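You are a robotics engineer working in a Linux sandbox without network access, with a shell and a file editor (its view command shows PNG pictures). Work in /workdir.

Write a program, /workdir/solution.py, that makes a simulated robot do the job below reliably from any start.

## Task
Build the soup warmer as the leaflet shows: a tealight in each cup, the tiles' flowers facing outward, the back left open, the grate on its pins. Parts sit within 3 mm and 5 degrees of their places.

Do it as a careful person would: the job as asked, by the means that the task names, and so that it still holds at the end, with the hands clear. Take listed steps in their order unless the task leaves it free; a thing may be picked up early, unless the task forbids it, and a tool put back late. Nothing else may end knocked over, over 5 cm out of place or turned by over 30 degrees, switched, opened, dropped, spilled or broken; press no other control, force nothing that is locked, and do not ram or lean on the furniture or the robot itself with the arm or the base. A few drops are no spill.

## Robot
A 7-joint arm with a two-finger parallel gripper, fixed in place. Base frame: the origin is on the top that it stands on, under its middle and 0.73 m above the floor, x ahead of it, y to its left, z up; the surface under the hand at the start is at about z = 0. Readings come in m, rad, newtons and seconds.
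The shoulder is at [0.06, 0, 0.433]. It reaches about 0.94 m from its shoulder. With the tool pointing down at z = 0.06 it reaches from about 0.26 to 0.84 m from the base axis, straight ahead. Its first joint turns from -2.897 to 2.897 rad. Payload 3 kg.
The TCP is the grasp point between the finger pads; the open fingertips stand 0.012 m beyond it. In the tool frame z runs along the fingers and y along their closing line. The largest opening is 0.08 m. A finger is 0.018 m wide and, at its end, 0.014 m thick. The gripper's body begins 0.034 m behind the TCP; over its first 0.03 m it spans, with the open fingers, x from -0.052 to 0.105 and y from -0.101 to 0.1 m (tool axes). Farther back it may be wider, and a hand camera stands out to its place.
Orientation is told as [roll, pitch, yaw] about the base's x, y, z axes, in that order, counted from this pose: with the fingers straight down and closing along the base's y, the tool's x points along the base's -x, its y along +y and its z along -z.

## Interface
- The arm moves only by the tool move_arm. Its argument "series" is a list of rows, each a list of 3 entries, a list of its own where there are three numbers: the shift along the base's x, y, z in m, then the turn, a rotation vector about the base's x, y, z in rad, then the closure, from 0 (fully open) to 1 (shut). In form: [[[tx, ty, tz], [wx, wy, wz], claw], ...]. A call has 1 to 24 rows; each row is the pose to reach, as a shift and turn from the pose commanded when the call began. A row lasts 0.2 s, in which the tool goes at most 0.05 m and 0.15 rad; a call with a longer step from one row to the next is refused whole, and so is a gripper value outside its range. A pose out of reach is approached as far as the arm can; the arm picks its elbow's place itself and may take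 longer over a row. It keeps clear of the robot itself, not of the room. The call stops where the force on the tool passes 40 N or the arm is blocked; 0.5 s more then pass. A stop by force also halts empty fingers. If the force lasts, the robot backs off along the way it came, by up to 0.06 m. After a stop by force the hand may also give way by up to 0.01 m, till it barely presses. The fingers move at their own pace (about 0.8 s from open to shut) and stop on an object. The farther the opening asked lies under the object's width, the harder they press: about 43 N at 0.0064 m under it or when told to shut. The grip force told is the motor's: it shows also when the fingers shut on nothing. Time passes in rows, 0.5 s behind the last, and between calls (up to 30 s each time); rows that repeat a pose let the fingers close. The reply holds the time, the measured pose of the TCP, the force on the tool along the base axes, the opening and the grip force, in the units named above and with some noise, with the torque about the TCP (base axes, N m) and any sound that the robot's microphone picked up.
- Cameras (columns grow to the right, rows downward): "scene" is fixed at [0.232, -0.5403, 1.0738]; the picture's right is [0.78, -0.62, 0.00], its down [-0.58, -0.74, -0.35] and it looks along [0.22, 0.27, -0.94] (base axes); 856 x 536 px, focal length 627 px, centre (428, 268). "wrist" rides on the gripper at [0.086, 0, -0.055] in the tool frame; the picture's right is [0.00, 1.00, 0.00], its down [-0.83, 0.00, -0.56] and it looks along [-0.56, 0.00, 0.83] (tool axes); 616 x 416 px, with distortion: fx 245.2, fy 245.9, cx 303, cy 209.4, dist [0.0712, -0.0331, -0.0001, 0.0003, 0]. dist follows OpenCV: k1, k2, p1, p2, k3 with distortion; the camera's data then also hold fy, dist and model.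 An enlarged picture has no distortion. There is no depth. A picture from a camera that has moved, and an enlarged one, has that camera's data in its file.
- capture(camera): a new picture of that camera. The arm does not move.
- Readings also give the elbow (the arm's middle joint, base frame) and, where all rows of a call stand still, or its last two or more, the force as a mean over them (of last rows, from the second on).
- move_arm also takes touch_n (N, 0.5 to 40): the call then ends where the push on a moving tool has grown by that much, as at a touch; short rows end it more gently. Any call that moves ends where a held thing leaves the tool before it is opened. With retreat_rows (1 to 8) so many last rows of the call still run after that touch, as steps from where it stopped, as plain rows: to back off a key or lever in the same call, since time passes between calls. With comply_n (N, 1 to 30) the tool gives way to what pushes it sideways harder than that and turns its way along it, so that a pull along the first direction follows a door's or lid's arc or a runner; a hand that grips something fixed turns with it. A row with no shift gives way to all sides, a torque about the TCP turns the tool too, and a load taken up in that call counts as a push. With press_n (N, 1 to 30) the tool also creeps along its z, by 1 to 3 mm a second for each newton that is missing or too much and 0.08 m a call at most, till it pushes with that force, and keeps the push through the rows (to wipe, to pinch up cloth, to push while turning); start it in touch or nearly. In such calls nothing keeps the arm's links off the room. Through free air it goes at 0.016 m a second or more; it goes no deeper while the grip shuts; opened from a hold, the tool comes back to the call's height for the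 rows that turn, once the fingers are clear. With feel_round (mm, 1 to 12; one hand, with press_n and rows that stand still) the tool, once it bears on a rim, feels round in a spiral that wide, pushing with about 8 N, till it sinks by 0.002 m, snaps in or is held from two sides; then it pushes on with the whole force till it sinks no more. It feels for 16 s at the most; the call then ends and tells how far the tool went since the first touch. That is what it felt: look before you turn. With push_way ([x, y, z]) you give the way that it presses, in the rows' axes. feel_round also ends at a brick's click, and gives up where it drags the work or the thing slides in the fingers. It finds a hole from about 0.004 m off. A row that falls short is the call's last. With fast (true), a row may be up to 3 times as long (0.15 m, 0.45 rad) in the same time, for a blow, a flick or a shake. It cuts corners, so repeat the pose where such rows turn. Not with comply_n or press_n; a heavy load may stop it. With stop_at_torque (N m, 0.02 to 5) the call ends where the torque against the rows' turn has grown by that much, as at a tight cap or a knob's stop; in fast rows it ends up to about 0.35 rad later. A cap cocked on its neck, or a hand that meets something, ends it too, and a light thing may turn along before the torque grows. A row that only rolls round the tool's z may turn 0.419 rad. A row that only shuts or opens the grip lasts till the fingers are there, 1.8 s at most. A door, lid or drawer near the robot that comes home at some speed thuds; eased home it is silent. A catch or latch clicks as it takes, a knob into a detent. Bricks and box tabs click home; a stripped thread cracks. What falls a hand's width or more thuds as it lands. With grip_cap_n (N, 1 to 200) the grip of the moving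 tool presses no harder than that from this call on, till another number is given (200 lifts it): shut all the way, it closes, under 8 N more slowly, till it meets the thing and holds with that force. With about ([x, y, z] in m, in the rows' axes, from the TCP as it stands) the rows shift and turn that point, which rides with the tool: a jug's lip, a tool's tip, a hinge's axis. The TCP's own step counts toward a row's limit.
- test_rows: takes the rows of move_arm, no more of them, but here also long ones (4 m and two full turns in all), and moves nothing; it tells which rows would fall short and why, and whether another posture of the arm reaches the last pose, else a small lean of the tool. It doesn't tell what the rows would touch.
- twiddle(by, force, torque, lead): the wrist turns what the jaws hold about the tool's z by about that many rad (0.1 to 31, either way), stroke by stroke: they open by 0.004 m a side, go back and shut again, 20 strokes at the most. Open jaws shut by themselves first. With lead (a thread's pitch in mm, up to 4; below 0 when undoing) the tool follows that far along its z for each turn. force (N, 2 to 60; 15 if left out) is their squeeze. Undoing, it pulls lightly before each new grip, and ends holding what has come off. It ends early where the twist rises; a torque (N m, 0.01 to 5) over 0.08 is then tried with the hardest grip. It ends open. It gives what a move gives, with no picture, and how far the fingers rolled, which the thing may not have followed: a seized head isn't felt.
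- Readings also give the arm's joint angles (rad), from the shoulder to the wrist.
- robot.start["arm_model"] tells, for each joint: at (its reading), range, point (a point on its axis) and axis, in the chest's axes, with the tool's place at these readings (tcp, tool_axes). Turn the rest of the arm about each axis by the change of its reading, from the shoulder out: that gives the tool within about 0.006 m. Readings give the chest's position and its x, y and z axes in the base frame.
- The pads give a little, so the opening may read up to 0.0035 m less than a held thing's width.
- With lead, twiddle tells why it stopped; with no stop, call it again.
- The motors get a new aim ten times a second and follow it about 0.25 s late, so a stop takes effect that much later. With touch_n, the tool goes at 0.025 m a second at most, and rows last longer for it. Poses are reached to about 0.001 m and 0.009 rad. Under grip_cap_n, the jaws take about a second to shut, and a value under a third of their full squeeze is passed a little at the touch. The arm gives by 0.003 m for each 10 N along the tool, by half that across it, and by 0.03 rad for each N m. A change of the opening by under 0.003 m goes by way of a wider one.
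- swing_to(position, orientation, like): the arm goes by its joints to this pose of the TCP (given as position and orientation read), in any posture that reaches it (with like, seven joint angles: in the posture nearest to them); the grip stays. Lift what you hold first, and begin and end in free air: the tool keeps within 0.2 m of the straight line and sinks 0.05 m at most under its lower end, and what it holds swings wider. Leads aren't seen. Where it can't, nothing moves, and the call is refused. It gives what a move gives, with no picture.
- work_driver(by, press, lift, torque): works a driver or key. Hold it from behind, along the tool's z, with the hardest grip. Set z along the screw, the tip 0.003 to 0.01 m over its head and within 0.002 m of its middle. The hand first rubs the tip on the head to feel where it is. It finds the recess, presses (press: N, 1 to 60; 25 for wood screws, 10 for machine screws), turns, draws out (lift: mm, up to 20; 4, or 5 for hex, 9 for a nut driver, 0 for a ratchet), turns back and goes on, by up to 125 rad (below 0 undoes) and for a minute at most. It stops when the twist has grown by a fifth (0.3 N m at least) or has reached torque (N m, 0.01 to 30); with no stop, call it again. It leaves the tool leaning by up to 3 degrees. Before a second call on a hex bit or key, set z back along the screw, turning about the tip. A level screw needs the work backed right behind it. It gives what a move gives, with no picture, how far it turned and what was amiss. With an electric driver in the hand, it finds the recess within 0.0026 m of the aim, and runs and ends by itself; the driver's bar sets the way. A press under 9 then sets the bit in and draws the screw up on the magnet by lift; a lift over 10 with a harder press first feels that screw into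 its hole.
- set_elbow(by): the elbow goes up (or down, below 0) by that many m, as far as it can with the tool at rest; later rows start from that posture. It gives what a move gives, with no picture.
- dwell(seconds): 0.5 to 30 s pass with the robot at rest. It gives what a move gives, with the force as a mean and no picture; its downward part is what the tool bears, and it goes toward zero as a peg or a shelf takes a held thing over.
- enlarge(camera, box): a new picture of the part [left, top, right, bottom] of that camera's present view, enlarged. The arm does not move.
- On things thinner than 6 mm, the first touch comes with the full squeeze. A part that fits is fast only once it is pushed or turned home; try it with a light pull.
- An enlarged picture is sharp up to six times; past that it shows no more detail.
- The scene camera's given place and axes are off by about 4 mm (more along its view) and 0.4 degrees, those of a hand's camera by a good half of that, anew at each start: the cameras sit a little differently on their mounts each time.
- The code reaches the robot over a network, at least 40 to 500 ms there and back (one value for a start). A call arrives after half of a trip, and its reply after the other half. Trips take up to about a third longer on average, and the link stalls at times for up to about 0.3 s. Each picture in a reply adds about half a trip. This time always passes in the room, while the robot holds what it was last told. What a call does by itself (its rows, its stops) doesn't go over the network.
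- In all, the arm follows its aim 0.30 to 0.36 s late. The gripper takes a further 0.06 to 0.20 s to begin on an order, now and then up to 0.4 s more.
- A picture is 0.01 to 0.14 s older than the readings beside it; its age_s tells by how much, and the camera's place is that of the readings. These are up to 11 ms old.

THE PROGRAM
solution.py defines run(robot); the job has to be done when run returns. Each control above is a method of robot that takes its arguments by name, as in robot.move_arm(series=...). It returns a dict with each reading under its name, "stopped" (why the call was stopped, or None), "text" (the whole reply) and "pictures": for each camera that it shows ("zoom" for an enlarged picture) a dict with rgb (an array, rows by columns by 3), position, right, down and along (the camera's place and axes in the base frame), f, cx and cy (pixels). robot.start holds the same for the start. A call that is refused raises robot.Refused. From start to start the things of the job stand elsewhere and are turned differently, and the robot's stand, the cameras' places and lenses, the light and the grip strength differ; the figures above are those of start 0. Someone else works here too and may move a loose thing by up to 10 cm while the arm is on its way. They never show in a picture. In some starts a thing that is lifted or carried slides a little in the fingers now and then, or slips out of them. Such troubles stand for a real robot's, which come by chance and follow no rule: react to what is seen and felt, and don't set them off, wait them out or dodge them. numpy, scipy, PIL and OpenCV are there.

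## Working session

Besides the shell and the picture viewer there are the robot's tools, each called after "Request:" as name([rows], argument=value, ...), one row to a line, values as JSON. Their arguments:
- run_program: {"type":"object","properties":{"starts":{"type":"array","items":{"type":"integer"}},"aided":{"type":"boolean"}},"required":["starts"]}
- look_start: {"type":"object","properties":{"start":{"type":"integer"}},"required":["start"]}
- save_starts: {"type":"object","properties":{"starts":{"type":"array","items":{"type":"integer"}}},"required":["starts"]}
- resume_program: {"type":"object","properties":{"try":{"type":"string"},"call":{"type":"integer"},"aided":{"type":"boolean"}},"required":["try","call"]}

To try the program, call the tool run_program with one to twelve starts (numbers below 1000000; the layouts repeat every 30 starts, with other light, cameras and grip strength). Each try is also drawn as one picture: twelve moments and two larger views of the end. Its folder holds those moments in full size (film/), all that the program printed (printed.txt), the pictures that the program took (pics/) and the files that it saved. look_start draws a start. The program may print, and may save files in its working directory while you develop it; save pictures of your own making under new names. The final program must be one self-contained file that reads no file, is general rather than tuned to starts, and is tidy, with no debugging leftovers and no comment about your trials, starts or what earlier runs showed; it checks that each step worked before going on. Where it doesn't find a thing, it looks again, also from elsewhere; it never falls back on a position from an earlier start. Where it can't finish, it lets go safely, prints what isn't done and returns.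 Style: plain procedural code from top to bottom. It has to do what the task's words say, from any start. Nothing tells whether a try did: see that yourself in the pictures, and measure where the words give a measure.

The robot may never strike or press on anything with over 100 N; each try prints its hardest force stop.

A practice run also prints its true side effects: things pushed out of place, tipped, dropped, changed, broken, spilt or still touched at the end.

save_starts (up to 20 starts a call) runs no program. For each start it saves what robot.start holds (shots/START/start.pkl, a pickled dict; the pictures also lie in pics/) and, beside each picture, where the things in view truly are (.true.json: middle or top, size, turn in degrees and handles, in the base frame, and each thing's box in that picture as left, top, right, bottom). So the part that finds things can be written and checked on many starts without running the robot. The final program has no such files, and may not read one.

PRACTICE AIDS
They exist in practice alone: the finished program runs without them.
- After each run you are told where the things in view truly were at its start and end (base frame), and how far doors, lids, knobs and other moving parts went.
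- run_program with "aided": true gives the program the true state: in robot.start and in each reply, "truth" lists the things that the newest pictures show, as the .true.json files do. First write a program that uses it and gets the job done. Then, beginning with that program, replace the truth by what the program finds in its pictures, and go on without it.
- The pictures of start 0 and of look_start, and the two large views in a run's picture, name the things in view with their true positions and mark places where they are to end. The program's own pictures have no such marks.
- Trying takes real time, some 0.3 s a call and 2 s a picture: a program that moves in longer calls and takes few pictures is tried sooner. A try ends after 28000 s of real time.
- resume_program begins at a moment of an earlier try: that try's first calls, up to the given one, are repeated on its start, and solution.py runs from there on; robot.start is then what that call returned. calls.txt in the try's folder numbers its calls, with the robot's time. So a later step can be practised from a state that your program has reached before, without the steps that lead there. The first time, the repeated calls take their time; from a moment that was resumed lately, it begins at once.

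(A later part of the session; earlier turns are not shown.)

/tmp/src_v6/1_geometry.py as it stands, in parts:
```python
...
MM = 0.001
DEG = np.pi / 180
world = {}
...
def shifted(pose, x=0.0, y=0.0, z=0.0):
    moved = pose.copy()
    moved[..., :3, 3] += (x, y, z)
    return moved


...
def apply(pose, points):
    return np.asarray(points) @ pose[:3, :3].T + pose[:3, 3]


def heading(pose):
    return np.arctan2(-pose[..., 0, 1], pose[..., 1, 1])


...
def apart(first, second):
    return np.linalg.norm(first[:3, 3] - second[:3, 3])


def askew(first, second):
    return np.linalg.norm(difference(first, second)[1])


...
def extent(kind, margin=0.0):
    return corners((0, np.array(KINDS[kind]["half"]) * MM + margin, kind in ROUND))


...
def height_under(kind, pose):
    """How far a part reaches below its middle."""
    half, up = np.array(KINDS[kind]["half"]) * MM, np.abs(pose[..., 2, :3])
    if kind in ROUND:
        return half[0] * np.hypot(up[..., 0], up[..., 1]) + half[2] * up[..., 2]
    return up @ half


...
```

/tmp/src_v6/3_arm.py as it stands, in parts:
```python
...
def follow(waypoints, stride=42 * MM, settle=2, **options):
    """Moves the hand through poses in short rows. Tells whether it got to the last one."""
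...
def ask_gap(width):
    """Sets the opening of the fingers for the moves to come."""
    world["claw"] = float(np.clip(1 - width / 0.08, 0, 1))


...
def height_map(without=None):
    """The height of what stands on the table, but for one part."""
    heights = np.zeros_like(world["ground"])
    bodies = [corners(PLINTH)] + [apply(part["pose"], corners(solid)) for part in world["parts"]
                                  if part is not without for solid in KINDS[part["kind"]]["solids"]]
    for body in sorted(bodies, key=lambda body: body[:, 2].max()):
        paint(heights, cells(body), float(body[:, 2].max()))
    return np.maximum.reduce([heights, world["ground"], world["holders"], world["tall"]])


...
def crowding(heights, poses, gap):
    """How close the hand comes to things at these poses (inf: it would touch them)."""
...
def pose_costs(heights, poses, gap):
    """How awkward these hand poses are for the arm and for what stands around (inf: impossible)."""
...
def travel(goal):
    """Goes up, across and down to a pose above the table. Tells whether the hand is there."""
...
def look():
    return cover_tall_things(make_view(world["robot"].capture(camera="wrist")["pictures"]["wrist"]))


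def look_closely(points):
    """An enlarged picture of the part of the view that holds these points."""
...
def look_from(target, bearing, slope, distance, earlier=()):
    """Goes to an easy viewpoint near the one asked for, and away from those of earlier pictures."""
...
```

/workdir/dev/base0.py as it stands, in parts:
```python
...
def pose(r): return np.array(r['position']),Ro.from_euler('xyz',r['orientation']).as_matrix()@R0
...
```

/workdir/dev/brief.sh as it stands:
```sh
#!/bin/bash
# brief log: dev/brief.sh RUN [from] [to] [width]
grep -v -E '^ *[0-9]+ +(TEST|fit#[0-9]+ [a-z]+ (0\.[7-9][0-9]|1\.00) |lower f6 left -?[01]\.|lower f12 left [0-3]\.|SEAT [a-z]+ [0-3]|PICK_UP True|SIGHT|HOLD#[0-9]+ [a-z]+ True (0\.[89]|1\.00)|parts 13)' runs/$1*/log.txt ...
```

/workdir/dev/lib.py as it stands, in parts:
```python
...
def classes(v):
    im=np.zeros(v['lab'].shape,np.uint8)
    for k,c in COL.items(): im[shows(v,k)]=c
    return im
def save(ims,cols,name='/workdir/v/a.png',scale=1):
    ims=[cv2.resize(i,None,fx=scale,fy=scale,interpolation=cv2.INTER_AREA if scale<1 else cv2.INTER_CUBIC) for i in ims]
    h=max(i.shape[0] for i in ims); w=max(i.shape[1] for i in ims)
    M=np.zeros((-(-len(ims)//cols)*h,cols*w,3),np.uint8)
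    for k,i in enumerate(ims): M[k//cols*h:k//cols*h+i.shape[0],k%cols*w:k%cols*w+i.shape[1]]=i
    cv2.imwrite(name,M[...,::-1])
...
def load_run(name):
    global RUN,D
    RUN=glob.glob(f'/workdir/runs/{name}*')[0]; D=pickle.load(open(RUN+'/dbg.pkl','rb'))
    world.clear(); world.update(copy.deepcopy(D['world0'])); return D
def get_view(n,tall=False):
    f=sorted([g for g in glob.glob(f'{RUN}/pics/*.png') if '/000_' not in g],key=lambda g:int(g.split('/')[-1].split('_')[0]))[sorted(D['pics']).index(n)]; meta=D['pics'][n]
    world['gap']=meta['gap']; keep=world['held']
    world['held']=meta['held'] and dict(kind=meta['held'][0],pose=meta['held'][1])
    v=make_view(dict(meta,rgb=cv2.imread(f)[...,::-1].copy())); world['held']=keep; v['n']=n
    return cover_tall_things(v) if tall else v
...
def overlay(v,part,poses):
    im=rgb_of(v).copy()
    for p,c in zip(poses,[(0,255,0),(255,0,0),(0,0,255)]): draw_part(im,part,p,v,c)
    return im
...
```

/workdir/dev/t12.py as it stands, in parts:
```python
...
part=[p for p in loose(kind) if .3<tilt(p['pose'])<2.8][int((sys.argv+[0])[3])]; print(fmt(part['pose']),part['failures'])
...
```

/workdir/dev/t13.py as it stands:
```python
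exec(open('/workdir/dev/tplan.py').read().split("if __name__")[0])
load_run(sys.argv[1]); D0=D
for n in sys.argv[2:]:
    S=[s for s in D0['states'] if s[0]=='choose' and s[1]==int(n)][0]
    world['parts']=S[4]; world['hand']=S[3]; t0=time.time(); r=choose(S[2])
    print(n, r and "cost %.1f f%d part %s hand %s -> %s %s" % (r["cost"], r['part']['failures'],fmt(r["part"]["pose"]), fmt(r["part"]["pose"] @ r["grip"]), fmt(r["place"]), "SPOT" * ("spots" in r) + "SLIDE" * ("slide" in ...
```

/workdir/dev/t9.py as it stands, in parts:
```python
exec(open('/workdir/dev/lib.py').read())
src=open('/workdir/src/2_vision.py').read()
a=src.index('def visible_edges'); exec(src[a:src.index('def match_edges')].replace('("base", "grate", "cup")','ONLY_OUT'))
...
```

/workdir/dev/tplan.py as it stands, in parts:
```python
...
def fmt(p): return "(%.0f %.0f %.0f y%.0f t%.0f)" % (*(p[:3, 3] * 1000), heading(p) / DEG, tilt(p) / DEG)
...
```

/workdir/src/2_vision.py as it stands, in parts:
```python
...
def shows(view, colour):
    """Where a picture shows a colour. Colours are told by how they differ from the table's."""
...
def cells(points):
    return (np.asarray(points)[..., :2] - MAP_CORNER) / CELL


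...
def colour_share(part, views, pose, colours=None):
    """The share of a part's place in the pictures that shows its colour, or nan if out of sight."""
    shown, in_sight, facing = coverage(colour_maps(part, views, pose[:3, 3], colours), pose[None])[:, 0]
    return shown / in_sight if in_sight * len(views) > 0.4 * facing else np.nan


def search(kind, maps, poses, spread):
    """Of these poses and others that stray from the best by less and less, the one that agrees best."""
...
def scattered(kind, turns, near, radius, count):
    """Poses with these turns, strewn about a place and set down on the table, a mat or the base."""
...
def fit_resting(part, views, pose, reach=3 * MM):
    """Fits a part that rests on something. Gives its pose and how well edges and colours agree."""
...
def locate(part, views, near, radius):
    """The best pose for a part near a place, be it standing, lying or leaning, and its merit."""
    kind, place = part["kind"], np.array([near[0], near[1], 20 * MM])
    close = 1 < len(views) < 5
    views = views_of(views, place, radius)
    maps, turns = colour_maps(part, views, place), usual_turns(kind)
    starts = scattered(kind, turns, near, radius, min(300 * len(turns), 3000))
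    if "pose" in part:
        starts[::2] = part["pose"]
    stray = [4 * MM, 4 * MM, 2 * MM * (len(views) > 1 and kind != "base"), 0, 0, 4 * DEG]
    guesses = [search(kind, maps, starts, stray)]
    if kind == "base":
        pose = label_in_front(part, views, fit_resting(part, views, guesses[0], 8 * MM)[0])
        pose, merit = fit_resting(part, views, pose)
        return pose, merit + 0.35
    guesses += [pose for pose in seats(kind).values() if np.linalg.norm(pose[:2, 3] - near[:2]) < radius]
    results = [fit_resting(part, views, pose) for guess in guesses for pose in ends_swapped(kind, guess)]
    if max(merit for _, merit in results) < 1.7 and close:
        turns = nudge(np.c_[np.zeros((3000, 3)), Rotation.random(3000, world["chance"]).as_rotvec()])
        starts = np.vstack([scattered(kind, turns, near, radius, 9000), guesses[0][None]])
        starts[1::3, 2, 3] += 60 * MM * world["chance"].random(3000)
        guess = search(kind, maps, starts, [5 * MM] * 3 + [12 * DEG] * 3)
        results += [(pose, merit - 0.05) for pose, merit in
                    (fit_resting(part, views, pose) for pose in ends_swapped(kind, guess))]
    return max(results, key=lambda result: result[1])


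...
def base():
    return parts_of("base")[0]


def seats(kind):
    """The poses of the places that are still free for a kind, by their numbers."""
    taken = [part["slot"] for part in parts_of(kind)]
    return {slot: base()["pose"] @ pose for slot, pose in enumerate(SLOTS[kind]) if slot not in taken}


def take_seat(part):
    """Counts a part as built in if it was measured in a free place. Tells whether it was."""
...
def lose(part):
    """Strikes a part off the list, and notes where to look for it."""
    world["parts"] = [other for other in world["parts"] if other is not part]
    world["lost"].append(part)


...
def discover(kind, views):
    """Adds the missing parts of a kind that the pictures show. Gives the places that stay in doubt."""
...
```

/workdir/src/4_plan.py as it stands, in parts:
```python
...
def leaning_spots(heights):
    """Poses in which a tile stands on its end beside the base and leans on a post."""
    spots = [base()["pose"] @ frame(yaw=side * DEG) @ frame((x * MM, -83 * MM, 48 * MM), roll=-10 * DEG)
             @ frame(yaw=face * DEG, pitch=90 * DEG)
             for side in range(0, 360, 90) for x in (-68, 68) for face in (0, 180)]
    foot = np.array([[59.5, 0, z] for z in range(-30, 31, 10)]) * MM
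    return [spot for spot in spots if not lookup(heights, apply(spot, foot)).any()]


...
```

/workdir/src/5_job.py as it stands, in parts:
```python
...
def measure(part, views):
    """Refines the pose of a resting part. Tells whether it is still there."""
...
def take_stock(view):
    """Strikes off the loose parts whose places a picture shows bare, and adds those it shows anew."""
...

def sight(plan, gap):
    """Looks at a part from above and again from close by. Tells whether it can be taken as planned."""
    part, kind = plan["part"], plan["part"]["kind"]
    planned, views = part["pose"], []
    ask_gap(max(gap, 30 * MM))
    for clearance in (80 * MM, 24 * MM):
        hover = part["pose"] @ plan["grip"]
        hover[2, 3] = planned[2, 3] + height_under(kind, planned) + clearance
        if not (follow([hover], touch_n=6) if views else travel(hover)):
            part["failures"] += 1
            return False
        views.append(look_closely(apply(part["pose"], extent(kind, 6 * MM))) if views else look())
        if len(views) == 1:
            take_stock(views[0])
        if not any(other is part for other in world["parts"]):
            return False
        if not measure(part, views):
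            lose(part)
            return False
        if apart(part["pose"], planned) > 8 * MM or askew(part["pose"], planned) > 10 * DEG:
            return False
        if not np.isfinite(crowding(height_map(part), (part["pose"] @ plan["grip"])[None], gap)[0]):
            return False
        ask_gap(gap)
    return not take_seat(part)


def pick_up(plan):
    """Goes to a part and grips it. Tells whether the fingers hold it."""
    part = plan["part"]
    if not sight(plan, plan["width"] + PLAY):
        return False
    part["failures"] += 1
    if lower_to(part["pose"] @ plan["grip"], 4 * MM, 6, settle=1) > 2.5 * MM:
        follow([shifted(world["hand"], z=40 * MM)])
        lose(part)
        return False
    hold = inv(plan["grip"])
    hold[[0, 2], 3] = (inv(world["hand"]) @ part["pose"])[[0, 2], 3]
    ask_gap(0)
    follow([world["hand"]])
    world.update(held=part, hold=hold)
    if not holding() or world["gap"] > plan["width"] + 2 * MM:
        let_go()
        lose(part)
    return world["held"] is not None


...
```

```bash
cd /workdir; for r in 129; do echo == $r; dev/brief.sh 019_start$r 0 999 175 | awk '/CHOOSE tile/{f=1} f' | grep -v "LOOK_AROUND\|lower f3\|touch_n': 3\|SURVEY" | head -84; done; grep -h "INSPECT\|DROPPED\|SET_DOWN" runs/019_start134/log.txt runs/019_start123/log.txt
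```

```text
== 129
125 CHOOSE tile cost 0.2 part (675.0 -179.6 34.3 y-44.9 t0.2) hand (675.0 -179.5 50.3 y-44.9 t0.2) -> (491.2 -67.5 63.0 y45.2 t0.0) 
131 lower f6 left 2.4 off [1.54 0.61] 0.1
136 DROPPED tile 0.43 (600.2 -153.6 150.6 y-7.7 t0.2)
136 LOSE tile (599.5 -153.5 132.2 y-7.7 t0.2)
141 DISCOVER tile [139, 141] ['(604.9 -104.1 10.7 y0.9 t88.6)E(-0.1 -0.1 0.7 y5 t90)'] doubts []
141 CHOOSE tile cost 39.9 part (604.9 -104.1 10.7 y0.9 t88.6) hand (604.9 -104.1 25.4 y-10.0 t0.0) -> (592.3 -100.7 25.4 y-10.0 t0.0) SLIDE
148 MOVE {'press_n': 5, 'push_way': [0, 0, -1]} z24.3 F [2.4, -0.9, 4.5] gap 0.0 mean force: [2.65, -0.65, 5.97]
149 LOSE tile (593.1 -100.9 10.1 y-75.9 t90.0)
153 DISCOVER tile [151, 153] ['(599.9 -102.1 10.9 y158.6 t91.2)E(-0.1 -0.1 0.9 y163 t90)'] doubts []
153 CHOOSE tile cost 1.3 part (599.9 -102.1 10.9 y158.6 t91.2) hand (599.9 -102.1 25.8 y-10.0 t0.0) -> (599.9 -89.1 25.8 y-10.0 t0.0) SLIDE
160 MOVE {'press_n': 5, 'push_way': [0, 0, -1]} z24.5 F [-1.5, -2.4, 7.0] gap 0.0 mean force: [-1.59, -2.2, 5.94]
161 LOSE tile (600.3 -90.8 10.2 y63.9 t89.9)
165 DISCOVER tile [163, 165] ['(599.6 -89.9 11.0 y14.1 t91.3)E(-0.4 -0.9 1.0 y18 t90)'] doubts []
165 CHOOSE tile cost 14.2 part (599.6 -89.9 11.0 y14.1 t91.3) hand (598.2 -90.1 23.6 y-3.9 t11.7) -> (464.7 -137.0 62.6 y-44.8 t68.0) SPOT
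170 PICK_UP False gap 61.5
170 CHOOSE tile cost 14.9 part (599.2 -89.6 10.1 y-56.5 t90.0) hand (598.7 -89.6 21.6 y-4.3 t4.0) -> (464.1 -136.4 61.5 y-44.8 t76.0) SPOT
178 SET_DOWN
183 MOVE {'touch_n': 4} z62.0 F [0.9, 0.0, 1.1] gap 0.049 stopped in row 19: touch
183 lower f4 left 15.2 off [-0.28 -3.2 ] 0.2
184 CHOOSE tile cost 6.8 part (455.7 -131.6 59.0 y45.2 t90.2) hand (434.0 -142.6 102.8 y45.2 t50.9) -> (443.7 -385.7 48.0 y10.8 t40.0) SPOT
188 fit#68 tile 0.56 [-0.01 1.72 2.14 | 2.5 0.4 -1.7] E(2.0 -4.9 0.7 y93 t90)
188 fit#69 tile 0.00 [0.00 0.00 0.00 | -0.0 -0.0 0.0] E(4.7 -4.6 1.0 y90 t90)
188 LOSE tile (455.7 -131.6 59.0 y45.2 t90.2)
188 PICK_UP False gap 29.9
196 fit#72 tile 0.51 [-1.05 1.02 -2.57 | -0.3 -0.0 0.2] E(0.5 1.2 0.3 y-0 t5)
200 fit#74 tile 0.68 [0.01 0.12 -0.90 | -0.1 0.0 -0.2] E(-0.3 -0.5 -0.9 y-0 t0)
200 fit#75 tile 0.68 [0.21 -0.32 -0.62 | -0.1 0.0 -0.3] E(-0.3 -0.5 -0.9 y-0 t0)
200 fit#76 tile 0.68 [-0.05 0.06 -1.31 | -0.1 0.0 0.4] E(-0.4 -0.5 -0.8 y-0 t0)
200 DISCOVER tile [198, 200] [] doubts [[0.45, -0.13], [0.43, -0.1], [0.48, -0.14], [0.42, -0.08]]
224 DISCOVER tile [222, 224] [] doubts [[0.45, -0.13], [0.43, -0.11], [0.48, -0.14]]
232 CHOOSE tile cost 0.2 part (740.7 -114.3 33.0 y-45.0 t0.1) hand (740.7 -114.3 49.0 y-45.0 t0.1) -> (491.2 -67.5 63.0 y45.2 t0.0) 
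245 MOVE {'touch_n': 12} z87.9 F [5.0, -1.6, 6.6] gap 0.0036 
245 lower f12 left 29.7 off [ 3.51 -0.36] 1.0
246 MOVE {'press_n': 12, 'feel_round': 3, 'push_way': [0, 0, -1]} z82.8 F [-4.0, -0.3, 7.5] gap 0.0036 mean force: [-0.61, 0.15, 7.66] / the tool went since the first touch: [
248 fit#111 tile 0.57 [-0.62 0.21 -0.62 | -0.4 1.5 -0.2] E(12.4 -0.5 10.4 y-15 t87)
252 fit#112 tile 0.34 [-1.52 1.17 1.34 | 0.1 0.0 0.2] E(11.1 -0.4 12.4 y-15 t87)
252 fit#113 tile 0.38 [2.30 1.46 -4.11 | -0.0 -0.1 -2.8] E(-4.0 -0.7 0.7 y-178 t87)
252 fit#114 tile 0.34 [-1.52 1.17 1.34 | 0.1 0.0 0.2] E(11.1 -0.4 12.4 y-15 t87)
252 LOSE tile (491.0 -67.2 47.0 y45.1 t0.0)
252 SEAT tile None
256 DISCOVER tile [254, 256] ['(478.1 -67.5 35.2 y136.1 t87.6)E(0.1 -0.5 -0.8 y76 t87)', '(427.3 -147.5 15.4 y-22.2 t122.5)E(-0.7 -0.5 0.4 y1 t58)'] doubts []
256 CHOOSE tile cost 40.6 part (427.3 -147.5 15.4 y-22.2 t122.5) hand (428.4 -144.4 41.0 y-110.0 t24.0) -> (502.3 -175.1 41.0 y-110.0 t24.0) SLIDE
262 MOVE {'press_n': 5, 'push_way': [0, 0, -1]} z24.1 F [-1.1, 0.2, 0.4] gap 0.0 mean force: [-0.26, 0.32, 0.25]
263 LOSE tile (500.7 -178.9 15.3 y-22.4 t122.6)
268 DISCOVER tile [266, 268] ['(437.4 -156.6 13.8 y-25.4 t118.7)E(-0.6 -0.6 0.8 y1 t61)'] doubts []
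268 CHOOSE tile cost 39.5 part (437.4 -156.6 13.8 y-25.4 t118.7) hand (438.3 -151.6 38.9 y80.0 t17.0) -> (456.4 -219.2 38.9 y80.0 t17.0) SLIDE
274 MOVE {'press_n': 5, 'push_way': [0, 0, -1]} z14.3 F [-0.8, 2.8, 3.3] gap 0.0 mean force: [-2.45, 4.6, 4.78]
275 LOSE tile (455.6 -223.5 13.7 y-25.7 t118.4)
280 DISCOVER tile [278, 280] ['(433.1 -160.6 2.1 y71.5 t90.0)E(-0.9 -0.6 0.1 y95 t90)'] doubts []
280 CHOOSE tile cost 3.0 part (433.1 -160.6 2.1 y71.5 t90.0) hand (434.3 -153.9 17.6 y-100.0 t10.0) -> (364.3 -153.9 17.6 y-100.0 t10.0) SLIDE
287 MOVE {'press_n': 5, 'push_way': [0, 0, -1]} z17.6 F [2.0, -0.7, 4.6] gap 0.0 mean force: [1.89, -0.32, 4.3]
288 LOSE tile (363.5 -159.8 2.3 y15.5 t89.8)
293 DISCOVER tile [291, 293] ['(370.0 -160.7 2.1 y77.1 t90.0)E(0.0 -0.7 0.1 y100 t90)'] doubts []
293 CHOOSE tile cost 20.3 part (478.1 -67.5 35.2 y136.1 t87.6) hand (478.1 -68.3 44.8 y58.9 t10.0) -> (332.0 -38.3 63.0 y-134.9 t60.0) SPOT
299 SET_DOWN
302 TRAVEL failed (332.7 -37.6 93.9 y-134.9 t60.0) (335.9 -34.7 88.8 y-135.1 t60.3)
308 MOVE {'touch_n': 4} z70.9 F [0.0, -0.5, 1.8] gap 0.0495 stopped in row 18: touch
308 lower f4 left 15.3 off [-0.79 -0.36] 0.4
309 CHOOSE tile cost 7.1 part (337.4 -32.3 59.0 y-44.6 t89.9) hand (358.4 -42.0 104.4 y135.4 t31.3) -> (415.1 -350.5 46.8 y70.8 t60.0) SPOT
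313 fit#140 tile 0.45 [-0.20 1.50 0.75 | 3.1 -0.1 -0.3] E(-3.0 -3.8 2.0 y88 t90)
313 fit#141 tile 0.36 [1.90 0.38 0.16 | -0.0 -0.1 -1.4] E(12.3 12.2 -9.8 y-96 t90)
313 LOSE tile (337.4 -32.3 59.0 y-44.6 t89.9)
313 PICK_UP False gap 30.2
317 DISCOVER tile [315, 317] [] doubts [[0.33, 0.02], [0.34, -0.0], [0.33, 0.06], [0.33, 0.08]]
321 fit#150 tile 0.32 [0.19 -0.96 0.32 | 1.0 0.8 -0.2] E(-4.2 9.4 0.6 y-4 t0)
325 DISCOVER tile [323, 325] [] doubts [[0.33, -0.03], [0.15, -0.22], [0.18, -0.18]]
325 CHOOSE tile cost 37.9 part (369.4 -160.2 2.2 y-84.3 t90.0) hand (368.9 -160.0 13.8 y-23.2 t4.0) -> (463.7 -136.0 61.5 y-44.9 t76.0) SPOT
332 SET_DOWN
337 MOVE {'touch_n': 4} z60.1 F [0.2, -0.2, 0.0] gap 0.049 stopped in row 20: touch
337 lower f4 left 15.2 off [ 1.25 -1.84] 0.3
338 CHOOSE tile cost 6.8 part (456.9 -129.9 59.0 y45.4 t90.2) hand (435.4 -140.8 102.9 y45.4 t50.6) -> (443.7 -385.7 48.0 y10.8 t40.0) SPOT
342 fit#165 tile 0.38 [0.33 -0.66 -1.32 | 0.8 0.2 -1.1] E(-5.5 2.6 31.8 y90 t90)
342 fit#166 tile 0.00 [-0.00 0.00 0.00 | -0.0 -0.0 -0.0] E(-5.1 4.1 32.0 y90 t90)
342 LOSE tile (456.9 -129.9 59.0 y45.4 t90.2)
342 PICK_UP False gap 30.2
346 DISCOVER tile [344, 346] ['(362.1 39.7 57.0 y141.1 t73.6)E(20.1 67.7 -0.0 y-83 t90)', '(461.5 -134.7 26.8 y44.5 t90.2)E(-0.5 -0.7 -0.2 y89 t90)'] doubts [[0.34, 0.01]]
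346 CHOOSE tile cost 23.8 part (362.1 39.7 57.0 y141.1 t73.6) hand (336.9 34.0 83.8 y141.1 t69.0) -> (472.8 -85.4 73.9 y45.1 t6.0) 
349 REFUSED swing_to {'position': [0.3369465439589209, 0.034003669048443194, 0.2871838523232471], 'orientation': [-1.0347269867415458, 0.7913241014276258, 1.587155556627291], 
350 MOVE {} z384.9 F [-0.1, -0.1, 0.2] gap 0.0302 out of reach, approached as far as the arm can: row 11 (row 11: the arm would meet the robot's body; short by 0.019 m and 0.0
350 TRAVEL failed (336.9 34.0 189.6 y141.1 t69.0) (341.0 75.5 384.9 y120.6 t69.0)
350 PICK_UP False gap 30.2
350 CHOOSE tile cost 25.9 part (362.1 39.7 57.0 y141.1 t73.6) hand (336.9 34.0 83.8 y141.1 t69.0) -> (472.8 -85.4 73.9 y45.1 t6.0) 
352 REFUSED swing_to {'position': [0.3369465439589209, 0.034003669048443194, 0.2891687763058355], 'orientation': [-1.0347269867415458, 0.7913241014276258, 1.587155556627291], 
353 MOVE {} z404.3 F [0.4, 0.6, -0.5] gap 0.0302 out of reach, approached as far as the arm can: row 12 (row 12: joint 4 at its end (1 is at the shoulder); short by 0.027 m an
101 DROPPED tile -0.05 (734.7 -254.2 136.6 y-31.4 t0.5)
131 DROPPED tile -0.14 (826.7 -163.7 121.9 y-31.6 t0.5)
178 INSPECT [176, 178] po 1.81 c0.83 d0.8 | po 1.77 c0.78 d1.1 | po 1.55 c0.79 d1.5 | po 1.80 c0.83 d1.0 | ti 1.76 c0.80 d0.6 4.1/-7.2 | ti 1.20 c0.36 d1.3 -1.5/-5.9 | ti 1.59 c0.63 d1.4 0.6/-0.4
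187 DROPPED grate -0.24 (373.9 90.0 226.3 y44.8 t5.9)
106 SET_DOWN
138 SET_DOWN
152 SET_DOWN
171 SET_DOWN
204 DROPPED tile 0.58 (584.3 -97.7 151.5 y5.0 t0.2)
276 INSPECT [274, 276] po 1.75 c0.80 d1.0 | po 1.69 c0.75 d0.6 | po 1.55 c0.77 d0.8 | ti 1.67 c0.77 d0.5 2.5/-4.4 | po 1.57 c0.76 d1.0 | ti 1.72 c0.72 d1.0 1.7/-2.7 | ti 1.67 c0.70 d1.4 0.9/-0.8
287 DROPPED grate 0.27 (345.5 245.5 379.3 y44.6 t5.8)
```

```bash
cd /workdir; dev/brief.sh 019_start134 85 999 175 | grep -v "LOOK_AROUND" | head -60; python3 dev/t13.py 019_start123 295; cat > dev/t17.py <<'E'
exec(open('/workdir/dev/tplan.py').read().split("if __name__")[0])
load_run(sys.argv[1])
S=[s for s in D['states'] if s[0]=='choose' and s[1]==int(sys.argv[2])][0]
world['parts']=S[4]; H=height_map()
im=cv2.applyColorMap(np.clip(H*2500,0,255).astype(np.uint8),cv2.COLORMAP_JET)[...,::-1].copy()
c=cells(base()['pose'][:3,3]).astype(int); save([im[c[1]-200:c[1]+250,max(c[0]-250,0):c[0]+250][::-1],cv2.imread(sorted(glob.glob(RUN+'/film/*'))[-1])[...,::-1]],2)
E
python3 dev/t17.py 019_start123 295; ls runs/019_start123/film
```

```text
 89 MOVE {'touch_n': 12} z78.4 F [-0.4, -0.4, -0.6] gap 0.0198 stopped in row 7: touch
 89 lower f12 left 10.4 off [ 0.73 -0.89] 0.2
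 90 MOVE {'press_n': 12, 'feel_round': 3, 'push_way': [0, 0, -1]} z69.5 F [1.5, 1.2, 0.9] gap 0.0198 mean force: [-1.08, -0.2, 6.1] / the tool went since the first touch: [-0.
 92 CHOOSE tile cost 0.2 part (735.2 -266.1 33.9 y-31.6 t0.1) hand (735.2 -266.1 49.9 y-31.6 t0.1) -> (457.7 -214.7 63.0 y41.1 t0.0) 
101 DROPPED tile -0.05 (734.7 -254.2 136.6 y-31.4 t0.5)
101 LOSE tile (734.2 -254.0 120.5 y-31.4 t0.5)
106 DISCOVER tile [104, 106] ['(731.9 -266.0 33.3 y-31.5 t4.5)E(0.9 -0.0 0.3 y0 t5)'] doubts []
106 CHOOSE tile cost 0.2 part (759.7 -227.3 33.0 y-31.6 t0.1) hand (759.7 -227.3 49.0 y-31.6 t0.1) -> (457.7 -214.7 63.0 y41.1 t0.0) 
120 MOVE {'touch_n': 12} z62.6 F [0.1, 1.2, 0.6] gap 0.0036 stopped in row 13: touch
120 lower f12 left 5.3 off [ 0.37 -0.31] 0.3
122 CHOOSE tile cost 0.1 part (784.2 -187.9 33.1 y-31.4 t0.3) hand (784.1 -188.0 49.1 y-31.4 t0.3) -> (463.0 -122.6 63.0 y131.6 t0.0) 
131 DROPPED tile -0.14 (826.7 -163.7 121.9 y-31.6 t0.5)
131 LOSE tile (826.5 -163.6 107.4 y-31.6 t0.5)
136 DISCOVER tile [134, 136] ['(783.0 -188.2 33.1 y-31.5 t0.1)E(1.0 0.8 0.1 y-0 t0)'] doubts []
136 CHOOSE tile cost 2.1 part (783.0 -188.2 33.1 y-31.5 t0.1) hand (783.0 -188.2 49.1 y-31.5 t0.1) -> (463.0 -122.6 63.0 y131.6 t0.0) 
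150 MOVE {'touch_n': 12} z63.9 F [-0.5, -1.1, 1.4] gap 0.0038 stopped in row 13: touch
150 lower f12 left 5.4 off [ 0.13 -0.68] 0.3
152 CHOOSE tile cost 2.5 part (731.9 -266.0 33.3 y-31.5 t4.5) hand (729.8 -266.4 50.8 y148.5 t13.0) -> (372.4 -116.4 64.6 y41.6 t12.0) 
154 fit#66 tile 0.43 [-1.05 1.60 -0.16 | -0.7 1.8 2.8] E(-0.2 0.9 0.2 y3 t0)
154 LOSE tile (731.9 -266.0 33.3 y-31.5 t4.5)
154 PICK_UP False gap 14.3
158 DISCOVER tile [156, 158] ['(732.8 -264.1 33.0 y-31.6 t0.1)E(0.8 0.9 0.0 y0 t0)'] doubts []
158 CHOOSE tile cost 2.8 part (732.8 -264.1 33.0 y-31.6 t0.1) hand (733.5 -264.4 49.9 y148.4 t6.0) -> (370.8 -117.8 63.8 y41.6 t6.0) 
172 MOVE {'touch_n': 12} z64.1 F [-0.2, -1.3, 0.7] gap 0.0038 stopped in row 13: touch
172 lower f12 left 5.2 off [-0.34 0.51] 0.3
178 INSPECT [176, 178] po 1.81 c0.83 d0.8 | po 1.77 c0.78 d1.1 | po 1.55 c0.79 d1.5 | po 1.80 c0.83 d1.0 | ti 1.76 c0.80 d0.6 4.1/-7.2 | ti 1.20 c0.36 d1.3 -1.5/-5.9 | ti 1.59
178 CHOOSE grate cost 0.1 part (372.7 139.5 21.3 y135.0 t0.2) hand (373.3 140.0 29.2 y45.0 t6.1) -> (415.7 -164.7 88.3 y41.5 t6.0) 
186 MOVE {} z226.3 F [-0.6, 0.6, 0.1] gap 0.0129 mean force: [-0.12, -0.36, 0.33] / heard: thud
187 DROPPED grate -0.24 (373.9 90.0 226.3 y44.8 t5.9)
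187 LOSE grate (373.5 89.7 217.7 y134.8 t0.5)
193 DISCOVER grate [191, 193] ['(372.6 134.4 20.3 y134.6 t0.0)E(0.6 0.4 -0.7 y-0 t0)'] doubts []
193 CHOOSE grate cost 2.4 part (372.6 134.4 20.3 y134.6 t0.0) hand (372.6 134.4 27.3 y44.6 t0.0) -> (415.2 -165.1 87.5 y41.5 t0.0) 
209 END cpu 135 t 553
295 None 2s
00_0s.png
01_27s.png
02_87s.png
03_118s.png
04_155s.png
05_194s.png
06_252s.png
07_352s.png
08_454s.png
09_567s.png
10_709s.png
11_862s.png
```

View /workdir/v/a.png

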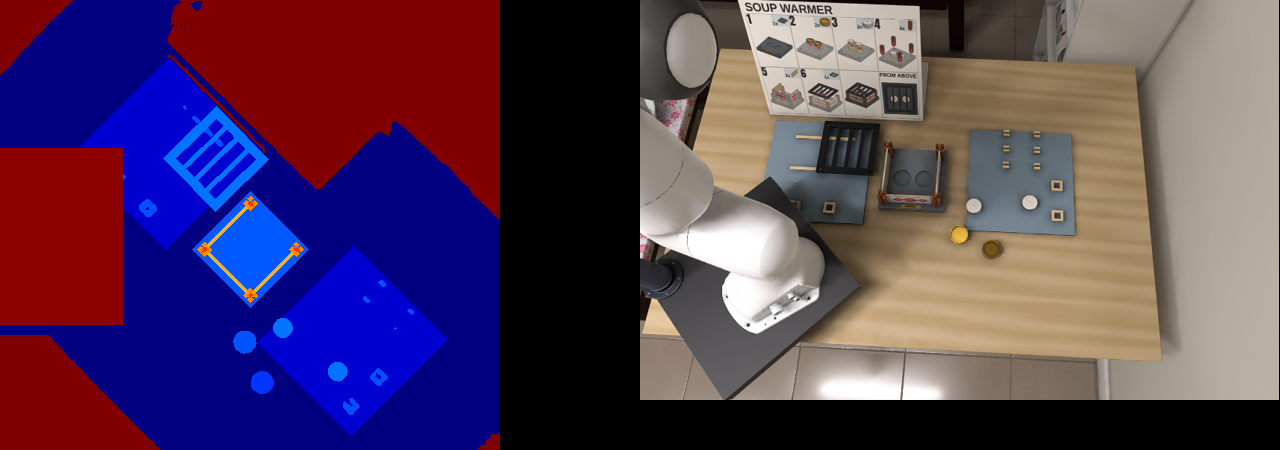

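```bash
cd /workdir; dev/brief.sh 019_start123 20 193 175 | grep -v "LOOK_AROUND" | head -90; sed -i 's/^part=\[p for p in loose(kind) if .3<tilt(p\[.pose.\])<2.8\]/part=([p for p in loose(kind) if .3<tilt(p["pose"])<2.8] or loose(kind))/' dev/t12.py; python3 dev/t12.py 019_start123 295
```

```text
 25 mount [-2.03 0.13 -3.48 | 0.2 0.1 -0.0]
 25 CHOOSE post cost 0.0 part (730.2 -261.3 36.5 y31.3 t0.2) hand (730.1 -261.3 57.5 y31.3 t0.2) -> (502.2 14.3 68.5 y45.0 t0.0) 
 41 CHOOSE post cost 0.1 part (588.2 -337.8 42.8 y33.2 t0.2) hand (588.7 -337.4 63.8 y33.2 t6.0) -> (410.5 106.7 68.4 y45.0 t6.0) 
 57 CHOOSE post cost 0.8 part (315.8 -106.0 36.6 y8.6 t0.3) hand (317.6 -105.8 57.2 y8.6 t18.7) -> (411.4 -76.4 68.1 y45.0 t19.0) 
 73 CHOOSE post cost 2.2 part (255.7 77.3 45.6 y58.5 t0.2) hand (258.6 82.2 65.8 y58.5 t34.9) -> (322.4 18.6 67.7 y45.1 t35.0) 
 81 MOVE {} z157.5 F [-0.7, 0.4, -0.7] gap 0.0001 heard: thud
 82 MOVE {} z157.5 F [-0.6, -0.3, 0.1] gap 0.0001 stopped in row 1: the held thing left the tool
 82 TRAVEL failed (322.4 18.6 118.7 y45.1 t35.0) (322.9 18.3 157.5 y45.1 t35.1)
 82 LOSE post (318.3 13.7 137.6 y45.1 t0.1)
 87 DISCOVER post [85, 87] ['(250.8 -9.4 10.1 y-132.4 t90.1)E(-0.2 0.6 0.1 y12 t90)'] doubts []
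 87 CHOOSE post cost 5.2 part (250.8 -9.4 10.1 y-132.4 t90.1) hand (251.6 -9.4 35.2 y0.0 t40.0) -> (269.7 -77.1 35.2 y-0.0 t40.0) SLIDE
 93 MOVE {'touch_n': 3} z35.1 F [0.4, 0.4, 1.5] gap 0.0 stopped in row 8: touch
 93 lower f3 left 11.9 off [ 0.64 -0.8 ] 0.2
 94 MOVE {'press_n': 5, 'push_way': [0, 0, -1]} z35.0 F [-0.8, 1.8, 5.0] gap 0.0 mean force: [-0.53, 1.5, 4.4]
 95 LOSE post (269.2 -77.6 10.1 y-132.2 t90.1)
 99 DISCOVER post [97, 99] ['(267.4 -74.1 10.0 y-133.2 t90.1)E(-0.6 -0.1 0.0 y11 t90)'] doubts []
 99 CHOOSE post cost 21.5 part (267.4 -74.1 10.0 y-133.2 t90.1) hand (269.0 -75.7 16.8 y-43.2 t19.0) -> (432.3 -405.5 16.8 y-137.2 t19.0) SPOT
106 SET_DOWN
107 MOVE {} z123.9 F [0.1, 0.2, -0.3] gap 0.0 stopped in row 5: the held thing left the tool
109 LOSE post (433.5 -403.3 39.5 y132.8 t90.0)
115 SURVEY
131 CHOOSE post cost 21.5 part (267.0 -74.1 10.1 y-133.5 t90.0) hand (268.7 -75.7 16.9 y-43.5 t19.1) -> (432.3 -405.5 16.8 y-137.2 t19.0) SPOT
138 SET_DOWN
143 MOVE {'touch_n': 4} z16.4 F [0.4, 0.0, 0.9] gap 0.0725 stopped in row 19: touch
143 lower f4 left 14.4 off [ 0.64 -1.1 ] 0.1
144 CHOOSE post cost 6.9 part (434.6 -405.1 10.0 y132.9 t90.0) hand (424.2 -393.8 19.4 y-47.1 t20.0) -> (440.9 -397.6 51.9 y42.8 t70.0) SPOT
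152 SET_DOWN
153 MOVE {} z193.9 F [0.2, -0.3, 0.0] gap 0.0001 stopped in row 7: the held thing left the tool
155 LOSE post (434.6 -403.2 66.2 y-136.9 t0.3)
163 DISCOVER post [160, 163] ['(433.0 -386.9 10.0 y99.0 t90.0)E(-0.0 0.1 0.0 y7 t90)'] doubts []
163 CHOOSE post cost 9.3 part (433.0 -386.9 10.0 y99.0 t90.0) hand (430.5 -371.7 19.4 y-81.0 t20.0) -> (440.9 -397.6 51.9 y42.8 t70.0) SPOT
171 SET_DOWN
176 MOVE {'touch_n': 4} z50.9 F [0.0, -0.4, 1.1] gap 0.0196 stopped in row 20: touch
176 lower f4 left 13.7 off [-0.3 1.23] 0.5
177 CHOOSE post cost 1.2 part (433.7 -402.6 36.6 y-137.5 t0.3) hand (435.6 -401.0 57.0 y42.5 t25.7) -> (320.2 16.4 67.9 y45.1 t26.0) 
(341 195 20 y134 t0) 1
0.008 0 18 0
0.008 1 18 0
plan_building []
plan_stopovers []
plan_slides []
```

```bash
cd /workdir; for d in runs/01[0-9]_*; do [ -f $d/log.txt ] || continue; awk -v d=$(basename $d) '/CHOOSE/{k=$3} /PICK_UP True/{n++; h=1} /left the tool/{ if(h) s=s" "k"@"$1; h=0} /DROPPED/{h=0} END{print d, "picks", n, "slips:", s}' $d/log.txt; done | awk '{printf "%s; ", $0} END{print ""}'; python3 - <<'E'
import pickle
D=pickle.load(open('/workdir/runs/019_start134/dbg.pkl','rb'))
for n,k,r in D['moves']:
    if 196<=n<=206 or 112<=n<=118: print(n,r['force'],r['finger_gap'],r['grip_force'])
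E
```

```text
010_start0 picks 14 slips: ; 010_start10 picks 7 slips: ; 010_start13 picks 3 slips: ; 010_start17 picks 6 slips: ; 011_start0 picks  slips: ; 012_start31 picks 13 slips: ; 012_start38 picks 12 slips: ; 012_start40 picks 45 slips: ; 012_start43 picks 12 slips: ; 012_start46 picks 11 slips:  tile@219; 012_start47 picks 7 slips: ; 012_start49 picks 13 slips: ; 012_start54 picks 5 slips: ; 013_start70 picks 7 slips: ; 013_start77 picks 17 slips:  tile@415; 013_start79 picks 12 slips: ; 013_start84 picks 13 slips:  post@141; 015_start77 picks  slips: ; 016_start100 picks 4 slips: ; 016_start107 picks 13 slips: ; 016_start60 picks 13 slips: ; 016_start64 picks 12 slips: ; 016_start66 picks 12 slips: ; 016_start74 picks 12 slips: ; 016_start76 picks 12 slips: ; 016_start78 picks 12 slips: ; 017_start62 picks 9 slips: ; 017_start63 picks 7 slips: ; 017_start65 picks 8 slips:  tile@129; 017_start69 picks 9 slips:  post@48; 018_start92 picks 10 slips:  post@179; 018_start93 picks 17 slips:  cup@33 post@185; 018_start95 picks 13 slips:  tile@437; 018_start99 picks 16 slips: ; 019_start123 picks 15 slips:  post@82 post@107 post@153 tile@217; 019_start125 picks 10 slips: ; 019_start129 picks 12 slips:  post@33; 019_start134 picks 11 slips: ; 
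112 [0.4, 0.5, 0.1] 0.0036 23.0
113 [-0.3, 0.5, -0.2] 0.0036 23.3
114 [0.5, -0.5, -0.9] 0.0036 22.9
117 [0.2, 0.1, -1.3] 0.0036 23.0
196 [-0.4, 0.1, -0.1] 0.0188 0.0
198 [0.3, 0.0, 0.2] 0.0188 0.1
199 [0.4, -0.1, -0.1] 0.0077 23.1
200 [-0.3, -0.2, -2.7] 0.0077 22.6
201 [-0.5, -0.4, -3.0] 0.0077 23.4
204 [-0.2, -0.6, -3.1] 0.0077 22.9
206 [-0.3, 1.0, 2.7] 0.0077 22.9
```

```bash
cd /workdir; python3 - <<'E'
def sub(f,a,b):
    s=open(f).read(); assert s.count(a)==1,(f,a,s.count(a)); open(f,'w').write(s.replace(a,b))
sub('src/5_job.py','''def sight(plan, gap):
''','''def beside(hover, tile):
    """A pose next to this one, from which a face of a standing tile shows."""
    poses = np.array([shifted(hover, *(side * MM * tile["pose"][:3, 1] * [1, 1, 0])) for side in (0, -60, 60)])
    return poses[np.argmin(pose_costs(height_map(), poses, 30 * MM) + [5, 0, 0.5])]


def sight(plan, gap):
''')
sub('src/5_job.py','''        if not (follow([hover], touch_n=6) if views else travel(hover)):
            part["failures"] += 1
''','''        if views:
            arrived = follow([shifted(hover, z=56 * MM), hover], touch_n=6)
        else:
            arrived = travel(beside(hover, part) if kind == "tile" else hover)
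        if not arrived:
            part["failures"] += 1
''')
sub('src/2_vision.py','''    guesses += [pose for pose in seats(kind).values() if np.linalg.norm(pose[:2, 3] - near[:2]) < radius]
''','''    likely = [*seats(kind).values(), *[lost["pose"] for lost in world["lost"] if lost["kind"] == kind]]
    guesses += [pose for pose in likely if np.linalg.norm(pose[:2, 3] - near[:2]) < radius]
''')
sub('src/3_arm.py','''    return np.maximum.reduce([heights, world["ground"], world["holders"], world["tall"]])
''','''    # Holders that show through the grate are under it.
    holders = world["holders"] * (without is None or without["kind"] != "grate")
    return np.maximum.reduce([heights, world["ground"], holders, world["tall"]])
''')
sub('src/4_plan.py','''-83 * MM, 48 * MM), roll=-10 * DEG)''','''-82 * MM, 48 * MM), roll=-11 * DEG)''')
E
python3 dev/t12.py 019_start123 295 | tail -4;  python3 dev/t11.py 019_start129 68 140 165; cp v/a.png v/b.png; python3 dev/t11.py 019_start123 73 74; grep -n "fit#7[2-6]" runs/019_start123/log.txt
```

```text
0.008 1 18 0
plan_building []
plan_stopovers []
plan_slides [(np.float64(5.2), array([-43.5, -11.6])), (np.float64(1.6), array([-45.,   0.])), (np.float64(1.7), array([-43.5,  11.6])), (np.float64(1.7), array([-60.6,  35. ])), (np.float64(1.9), array([-25.,   0.])), (np.float64(1.9), array([-24.1,   6.5])), (np.float64(2.0), array([-39. ,  22.5])), (np.float64(2.3), array([-21.7,  12.5])), (np.float64(6.0), array([-67.6,  18.1])), (np.float64(2.6), array([-17.7,  17.7]))]
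129:213    fit#72 tile 0.85 [5.16 0.94 3.53 | -0.0 0.2 0.5] E(1.9 -2.5 -1.7 y180 t0)
130:213    fit#73 tile 0.56 [0.87 -0.13 0.13 | -0.6 -1.1 -0.1] E(3.5 -3.6 11.1 y0 t0)
139:226    fit#76 tile 1.00 [0.33 -0.47 -0.47 | 0.0 -0.1 -0.2] E(-0.1 -0.5 -0.3 y-0 t0)
```

View /workdir/v/b.png

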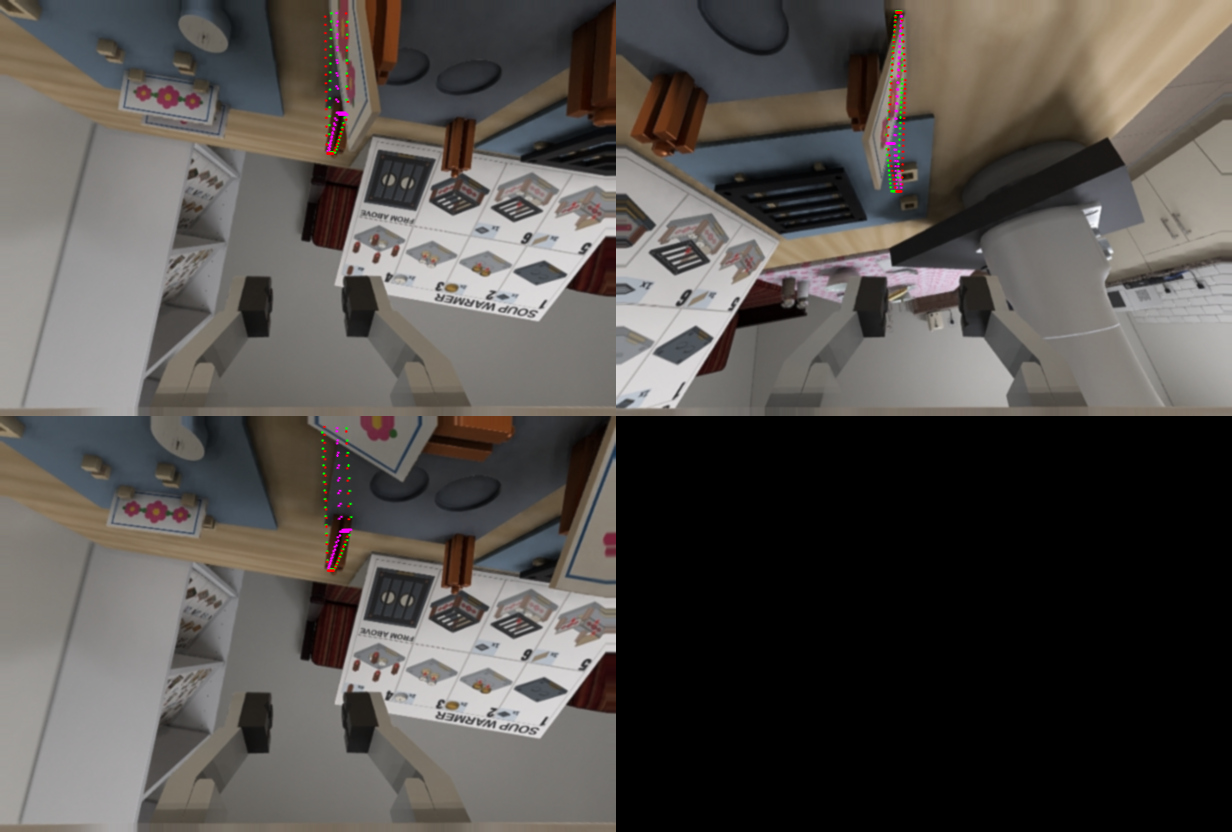

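```bash
cd /workdir; python3 - <<'E'
def sub(f,a,b):
    s=open(f).read(); assert s.count(a)==1,(f,a,s.count(a)); open(f,'w').write(s.replace(a,b))
s=open('src/5_job.py').read()
a=s.index('def beside(hover'); b=s.index('def pick_up(')
s=s[:a]+'''def sight(plan, gap):
    """Looks at a part from above and again from close by. Tells whether it can be taken as planned."""
    part, kind = plan["part"], plan["part"]["kind"]
    planned, views = part["pose"], []
    ask_gap(max(gap, 30 * MM))
    # From above a tile shows only its edge, so it is looked at from the front first.
    if kind == "tile" and look_from(planned[:3, 3], heading(planned) + 90 * DEG, 60 * DEG, 0.22):
        views.append(look())
    for close in (False, True):
        hover = part["pose"] @ plan["grip"]
        hover[2, 3] = planned[2, 3] + height_under(kind, planned) + (24 if close else 80) * MM
        if not (follow([hover], touch_n=6) if close else travel(hover)):
            part["failures"] += 1
            return False
        views.append(look_closely(apply(part["pose"], extent(kind, 6 * MM))) if close else look())
        if not close:
            take_stock(views[-1])
        if not any(other is part for other in world["parts"]):
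            return False
        if not measure(part, views):
            part["failures"] += 1
            lose(part)
            return False
        if apart(part["pose"], planned) > 8 * MM or askew(part["pose"], planned) > 10 * DEG:
            return False
        if not np.isfinite(crowding(height_map(part), (part["pose"] @ plan["grip"])[None], gap)[0]):
            return False
        ask_gap(gap)
    return not take_seat(part)


'''+s[b:]
open('src/5_job.py','w').write(s)
sub('src/2_vision.py','''        starts = np.vstack([scattered(kind, turns, near, radius, 9000), guesses[0][None]])
        starts[1::3, 2, 3] += 60 * MM * world["chance"].random(3000)
        guess = search(kind, maps, starts, [5 * MM] * 3 + [12 * DEG] * 3)
''','''        starts = scattered(kind, turns, near, radius, 9000)
        starts[::3, 2, 3] += 60 * MM * world["chance"].random(3000)
        guess = search(kind, maps, np.vstack([starts, guesses]), [5 * MM] * 3 + [12 * DEG] * 3)
''')
sub('src/4_plan.py','''-82 * MM, 48 * MM), roll=-11 * DEG)''','''-82 * MM, 48 * MM), roll=-13 * DEG)''')
E
cat > dev/t18.py <<'E'
# re-run discover on logged views, with a lost pose: RUN kind choose_call view1 view2
exec(open('/workdir/dev/tplan.py').read().split("if __name__")[0])
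load_run(sys.argv[1]); kind=sys.argv[2]
S=[s for s in D['states'] if s[0]=='choose' and s[1]==int(sys.argv[3])][0]
ns=list(map(int,sys.argv[4:]))
P=[s for s in D['states'] if s[0]=='discover' and s[2]==kind and s[3]==ns][0]
for withlost in (1,0):
  for seed in range(3):
    world['chance']=np.random.default_rng(seed); world['parts']=copy.deepcopy(P[4])
    world['lost']=[p for p in S[4] if p['kind']==kind and not any(apart(p['pose'],q['pose'])<.02 for q in P[4] if q['kind']==kind)]*withlost
    V=[get_view(n,True) for n in ns]; k=len(world['parts']); t0=time.time(); d=discover(kind,V)
    print([fmt(p['pose']) for p in world['lost']],'->',[(fmt(p['pose']),round(fit_resting(p,V,p['pose'])[1],2)) for p in world['parts'][k:]],len(d),'%.0fs'%(time.time()-t0))
print([(t['centre'],t['yaw'],t['tilt']) for t in D['tr'][ns[0]] if kind in t['name']])
E
python3 dev/t18.py 019_start129 tile 309 315 317 & python3 dev/t18.py 019_start125 tile 170 180 182; wait
```

```text
['(437 -196 59 y-45 t90)'] -> [('(437 -196 58 y-45 t90)', np.float64(1.63))] 0 4s
['(437 -196 59 y-45 t90)'] -> [('(437 -196 58 y-45 t90)', np.float64(1.63))] 0 4s
['(437 -196 59 y-45 t90)'] -> [('(437 -196 58 y-45 t90)', np.float64(1.63))] 0 5s
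[] -> [] 4 16s
[] -> [] 4 14s
[] -> [] 4 15s
[([0.436, -0.196, 0.058], -135.0, 90), ([0.716, -0.221, 0.033], -46.0, 5), ([0.748, -0.19, 0.033], -46.0, 0)]
['(337 -32 59 y-45 t90)'] -> [] 4 14s
['(337 -32 59 y-45 t90)'] -> [] 4 16s
['(337 -32 59 y-45 t90)'] -> [] 4 17s
[] -> [] 4 14s
[] -> [] 4 9s
[] -> [] 4 9s
[([0.37, -0.16, 0.002], -23.0, 90), ([0.713, -0.156, 0.033], -41.0, 0), ([0.342, -0.028, 0.057], -136.0, 90)]
```

```bash
cd /workdir; cat > dev/t19.py <<'E'
exec(open('/workdir/dev/tplan.py').read().split("if __name__")[0])
load_run(sys.argv[1]); kind=sys.argv[2]
S=[s for s in D['states'] if s[0]=='choose' and s[1]==int(sys.argv[3])][0]
ns=list(map(int,sys.argv[4:]))
P=[s for s in D['states'] if s[0]=='discover' and s[2]==kind and s[3]==ns][0]
world['parts']=copy.deepcopy(P[4])
lost=[p for p in S[4] if p['kind']==kind and not any(apart(p['pose'],q['pose'])<.02 for q in P[4] if q['kind']==kind)][0]
V=[get_view(n,True) for n in ns]; p0=lost['pose']
for reach in (3,6,10):
    p,m=fit_resting(lost,V,p0,reach*MM); print(reach,fmt(p),m,np.arcsin(p[2,1])/DEG)
p,m=locate(lost,V,p0[:2,3],25*MM); print(fmt(p),m,np.arcsin(p[2,1])/DEG, colour_share(lost,V,p))
save([overlay(v,lost,[p,p0]) for v in V]+[classes(v) for v in V],2)
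E
python3 dev/t19.py 019_start129 tile 309 315 317
```

```text
3 (338 -32 59 y-47 t90) 0.8944634327470501 -11.64150477960863
6 (339 -31 59 y-46 t90) 0.9319907738631268 -9.984034676579217
10 (341 -30 59 y-53 t88) 1.210551815526434 -14.855364436699789
(340 -11 45 y-40 t72) 0.9932012563916364 -43.013309680582104 0.6044915789722816
```

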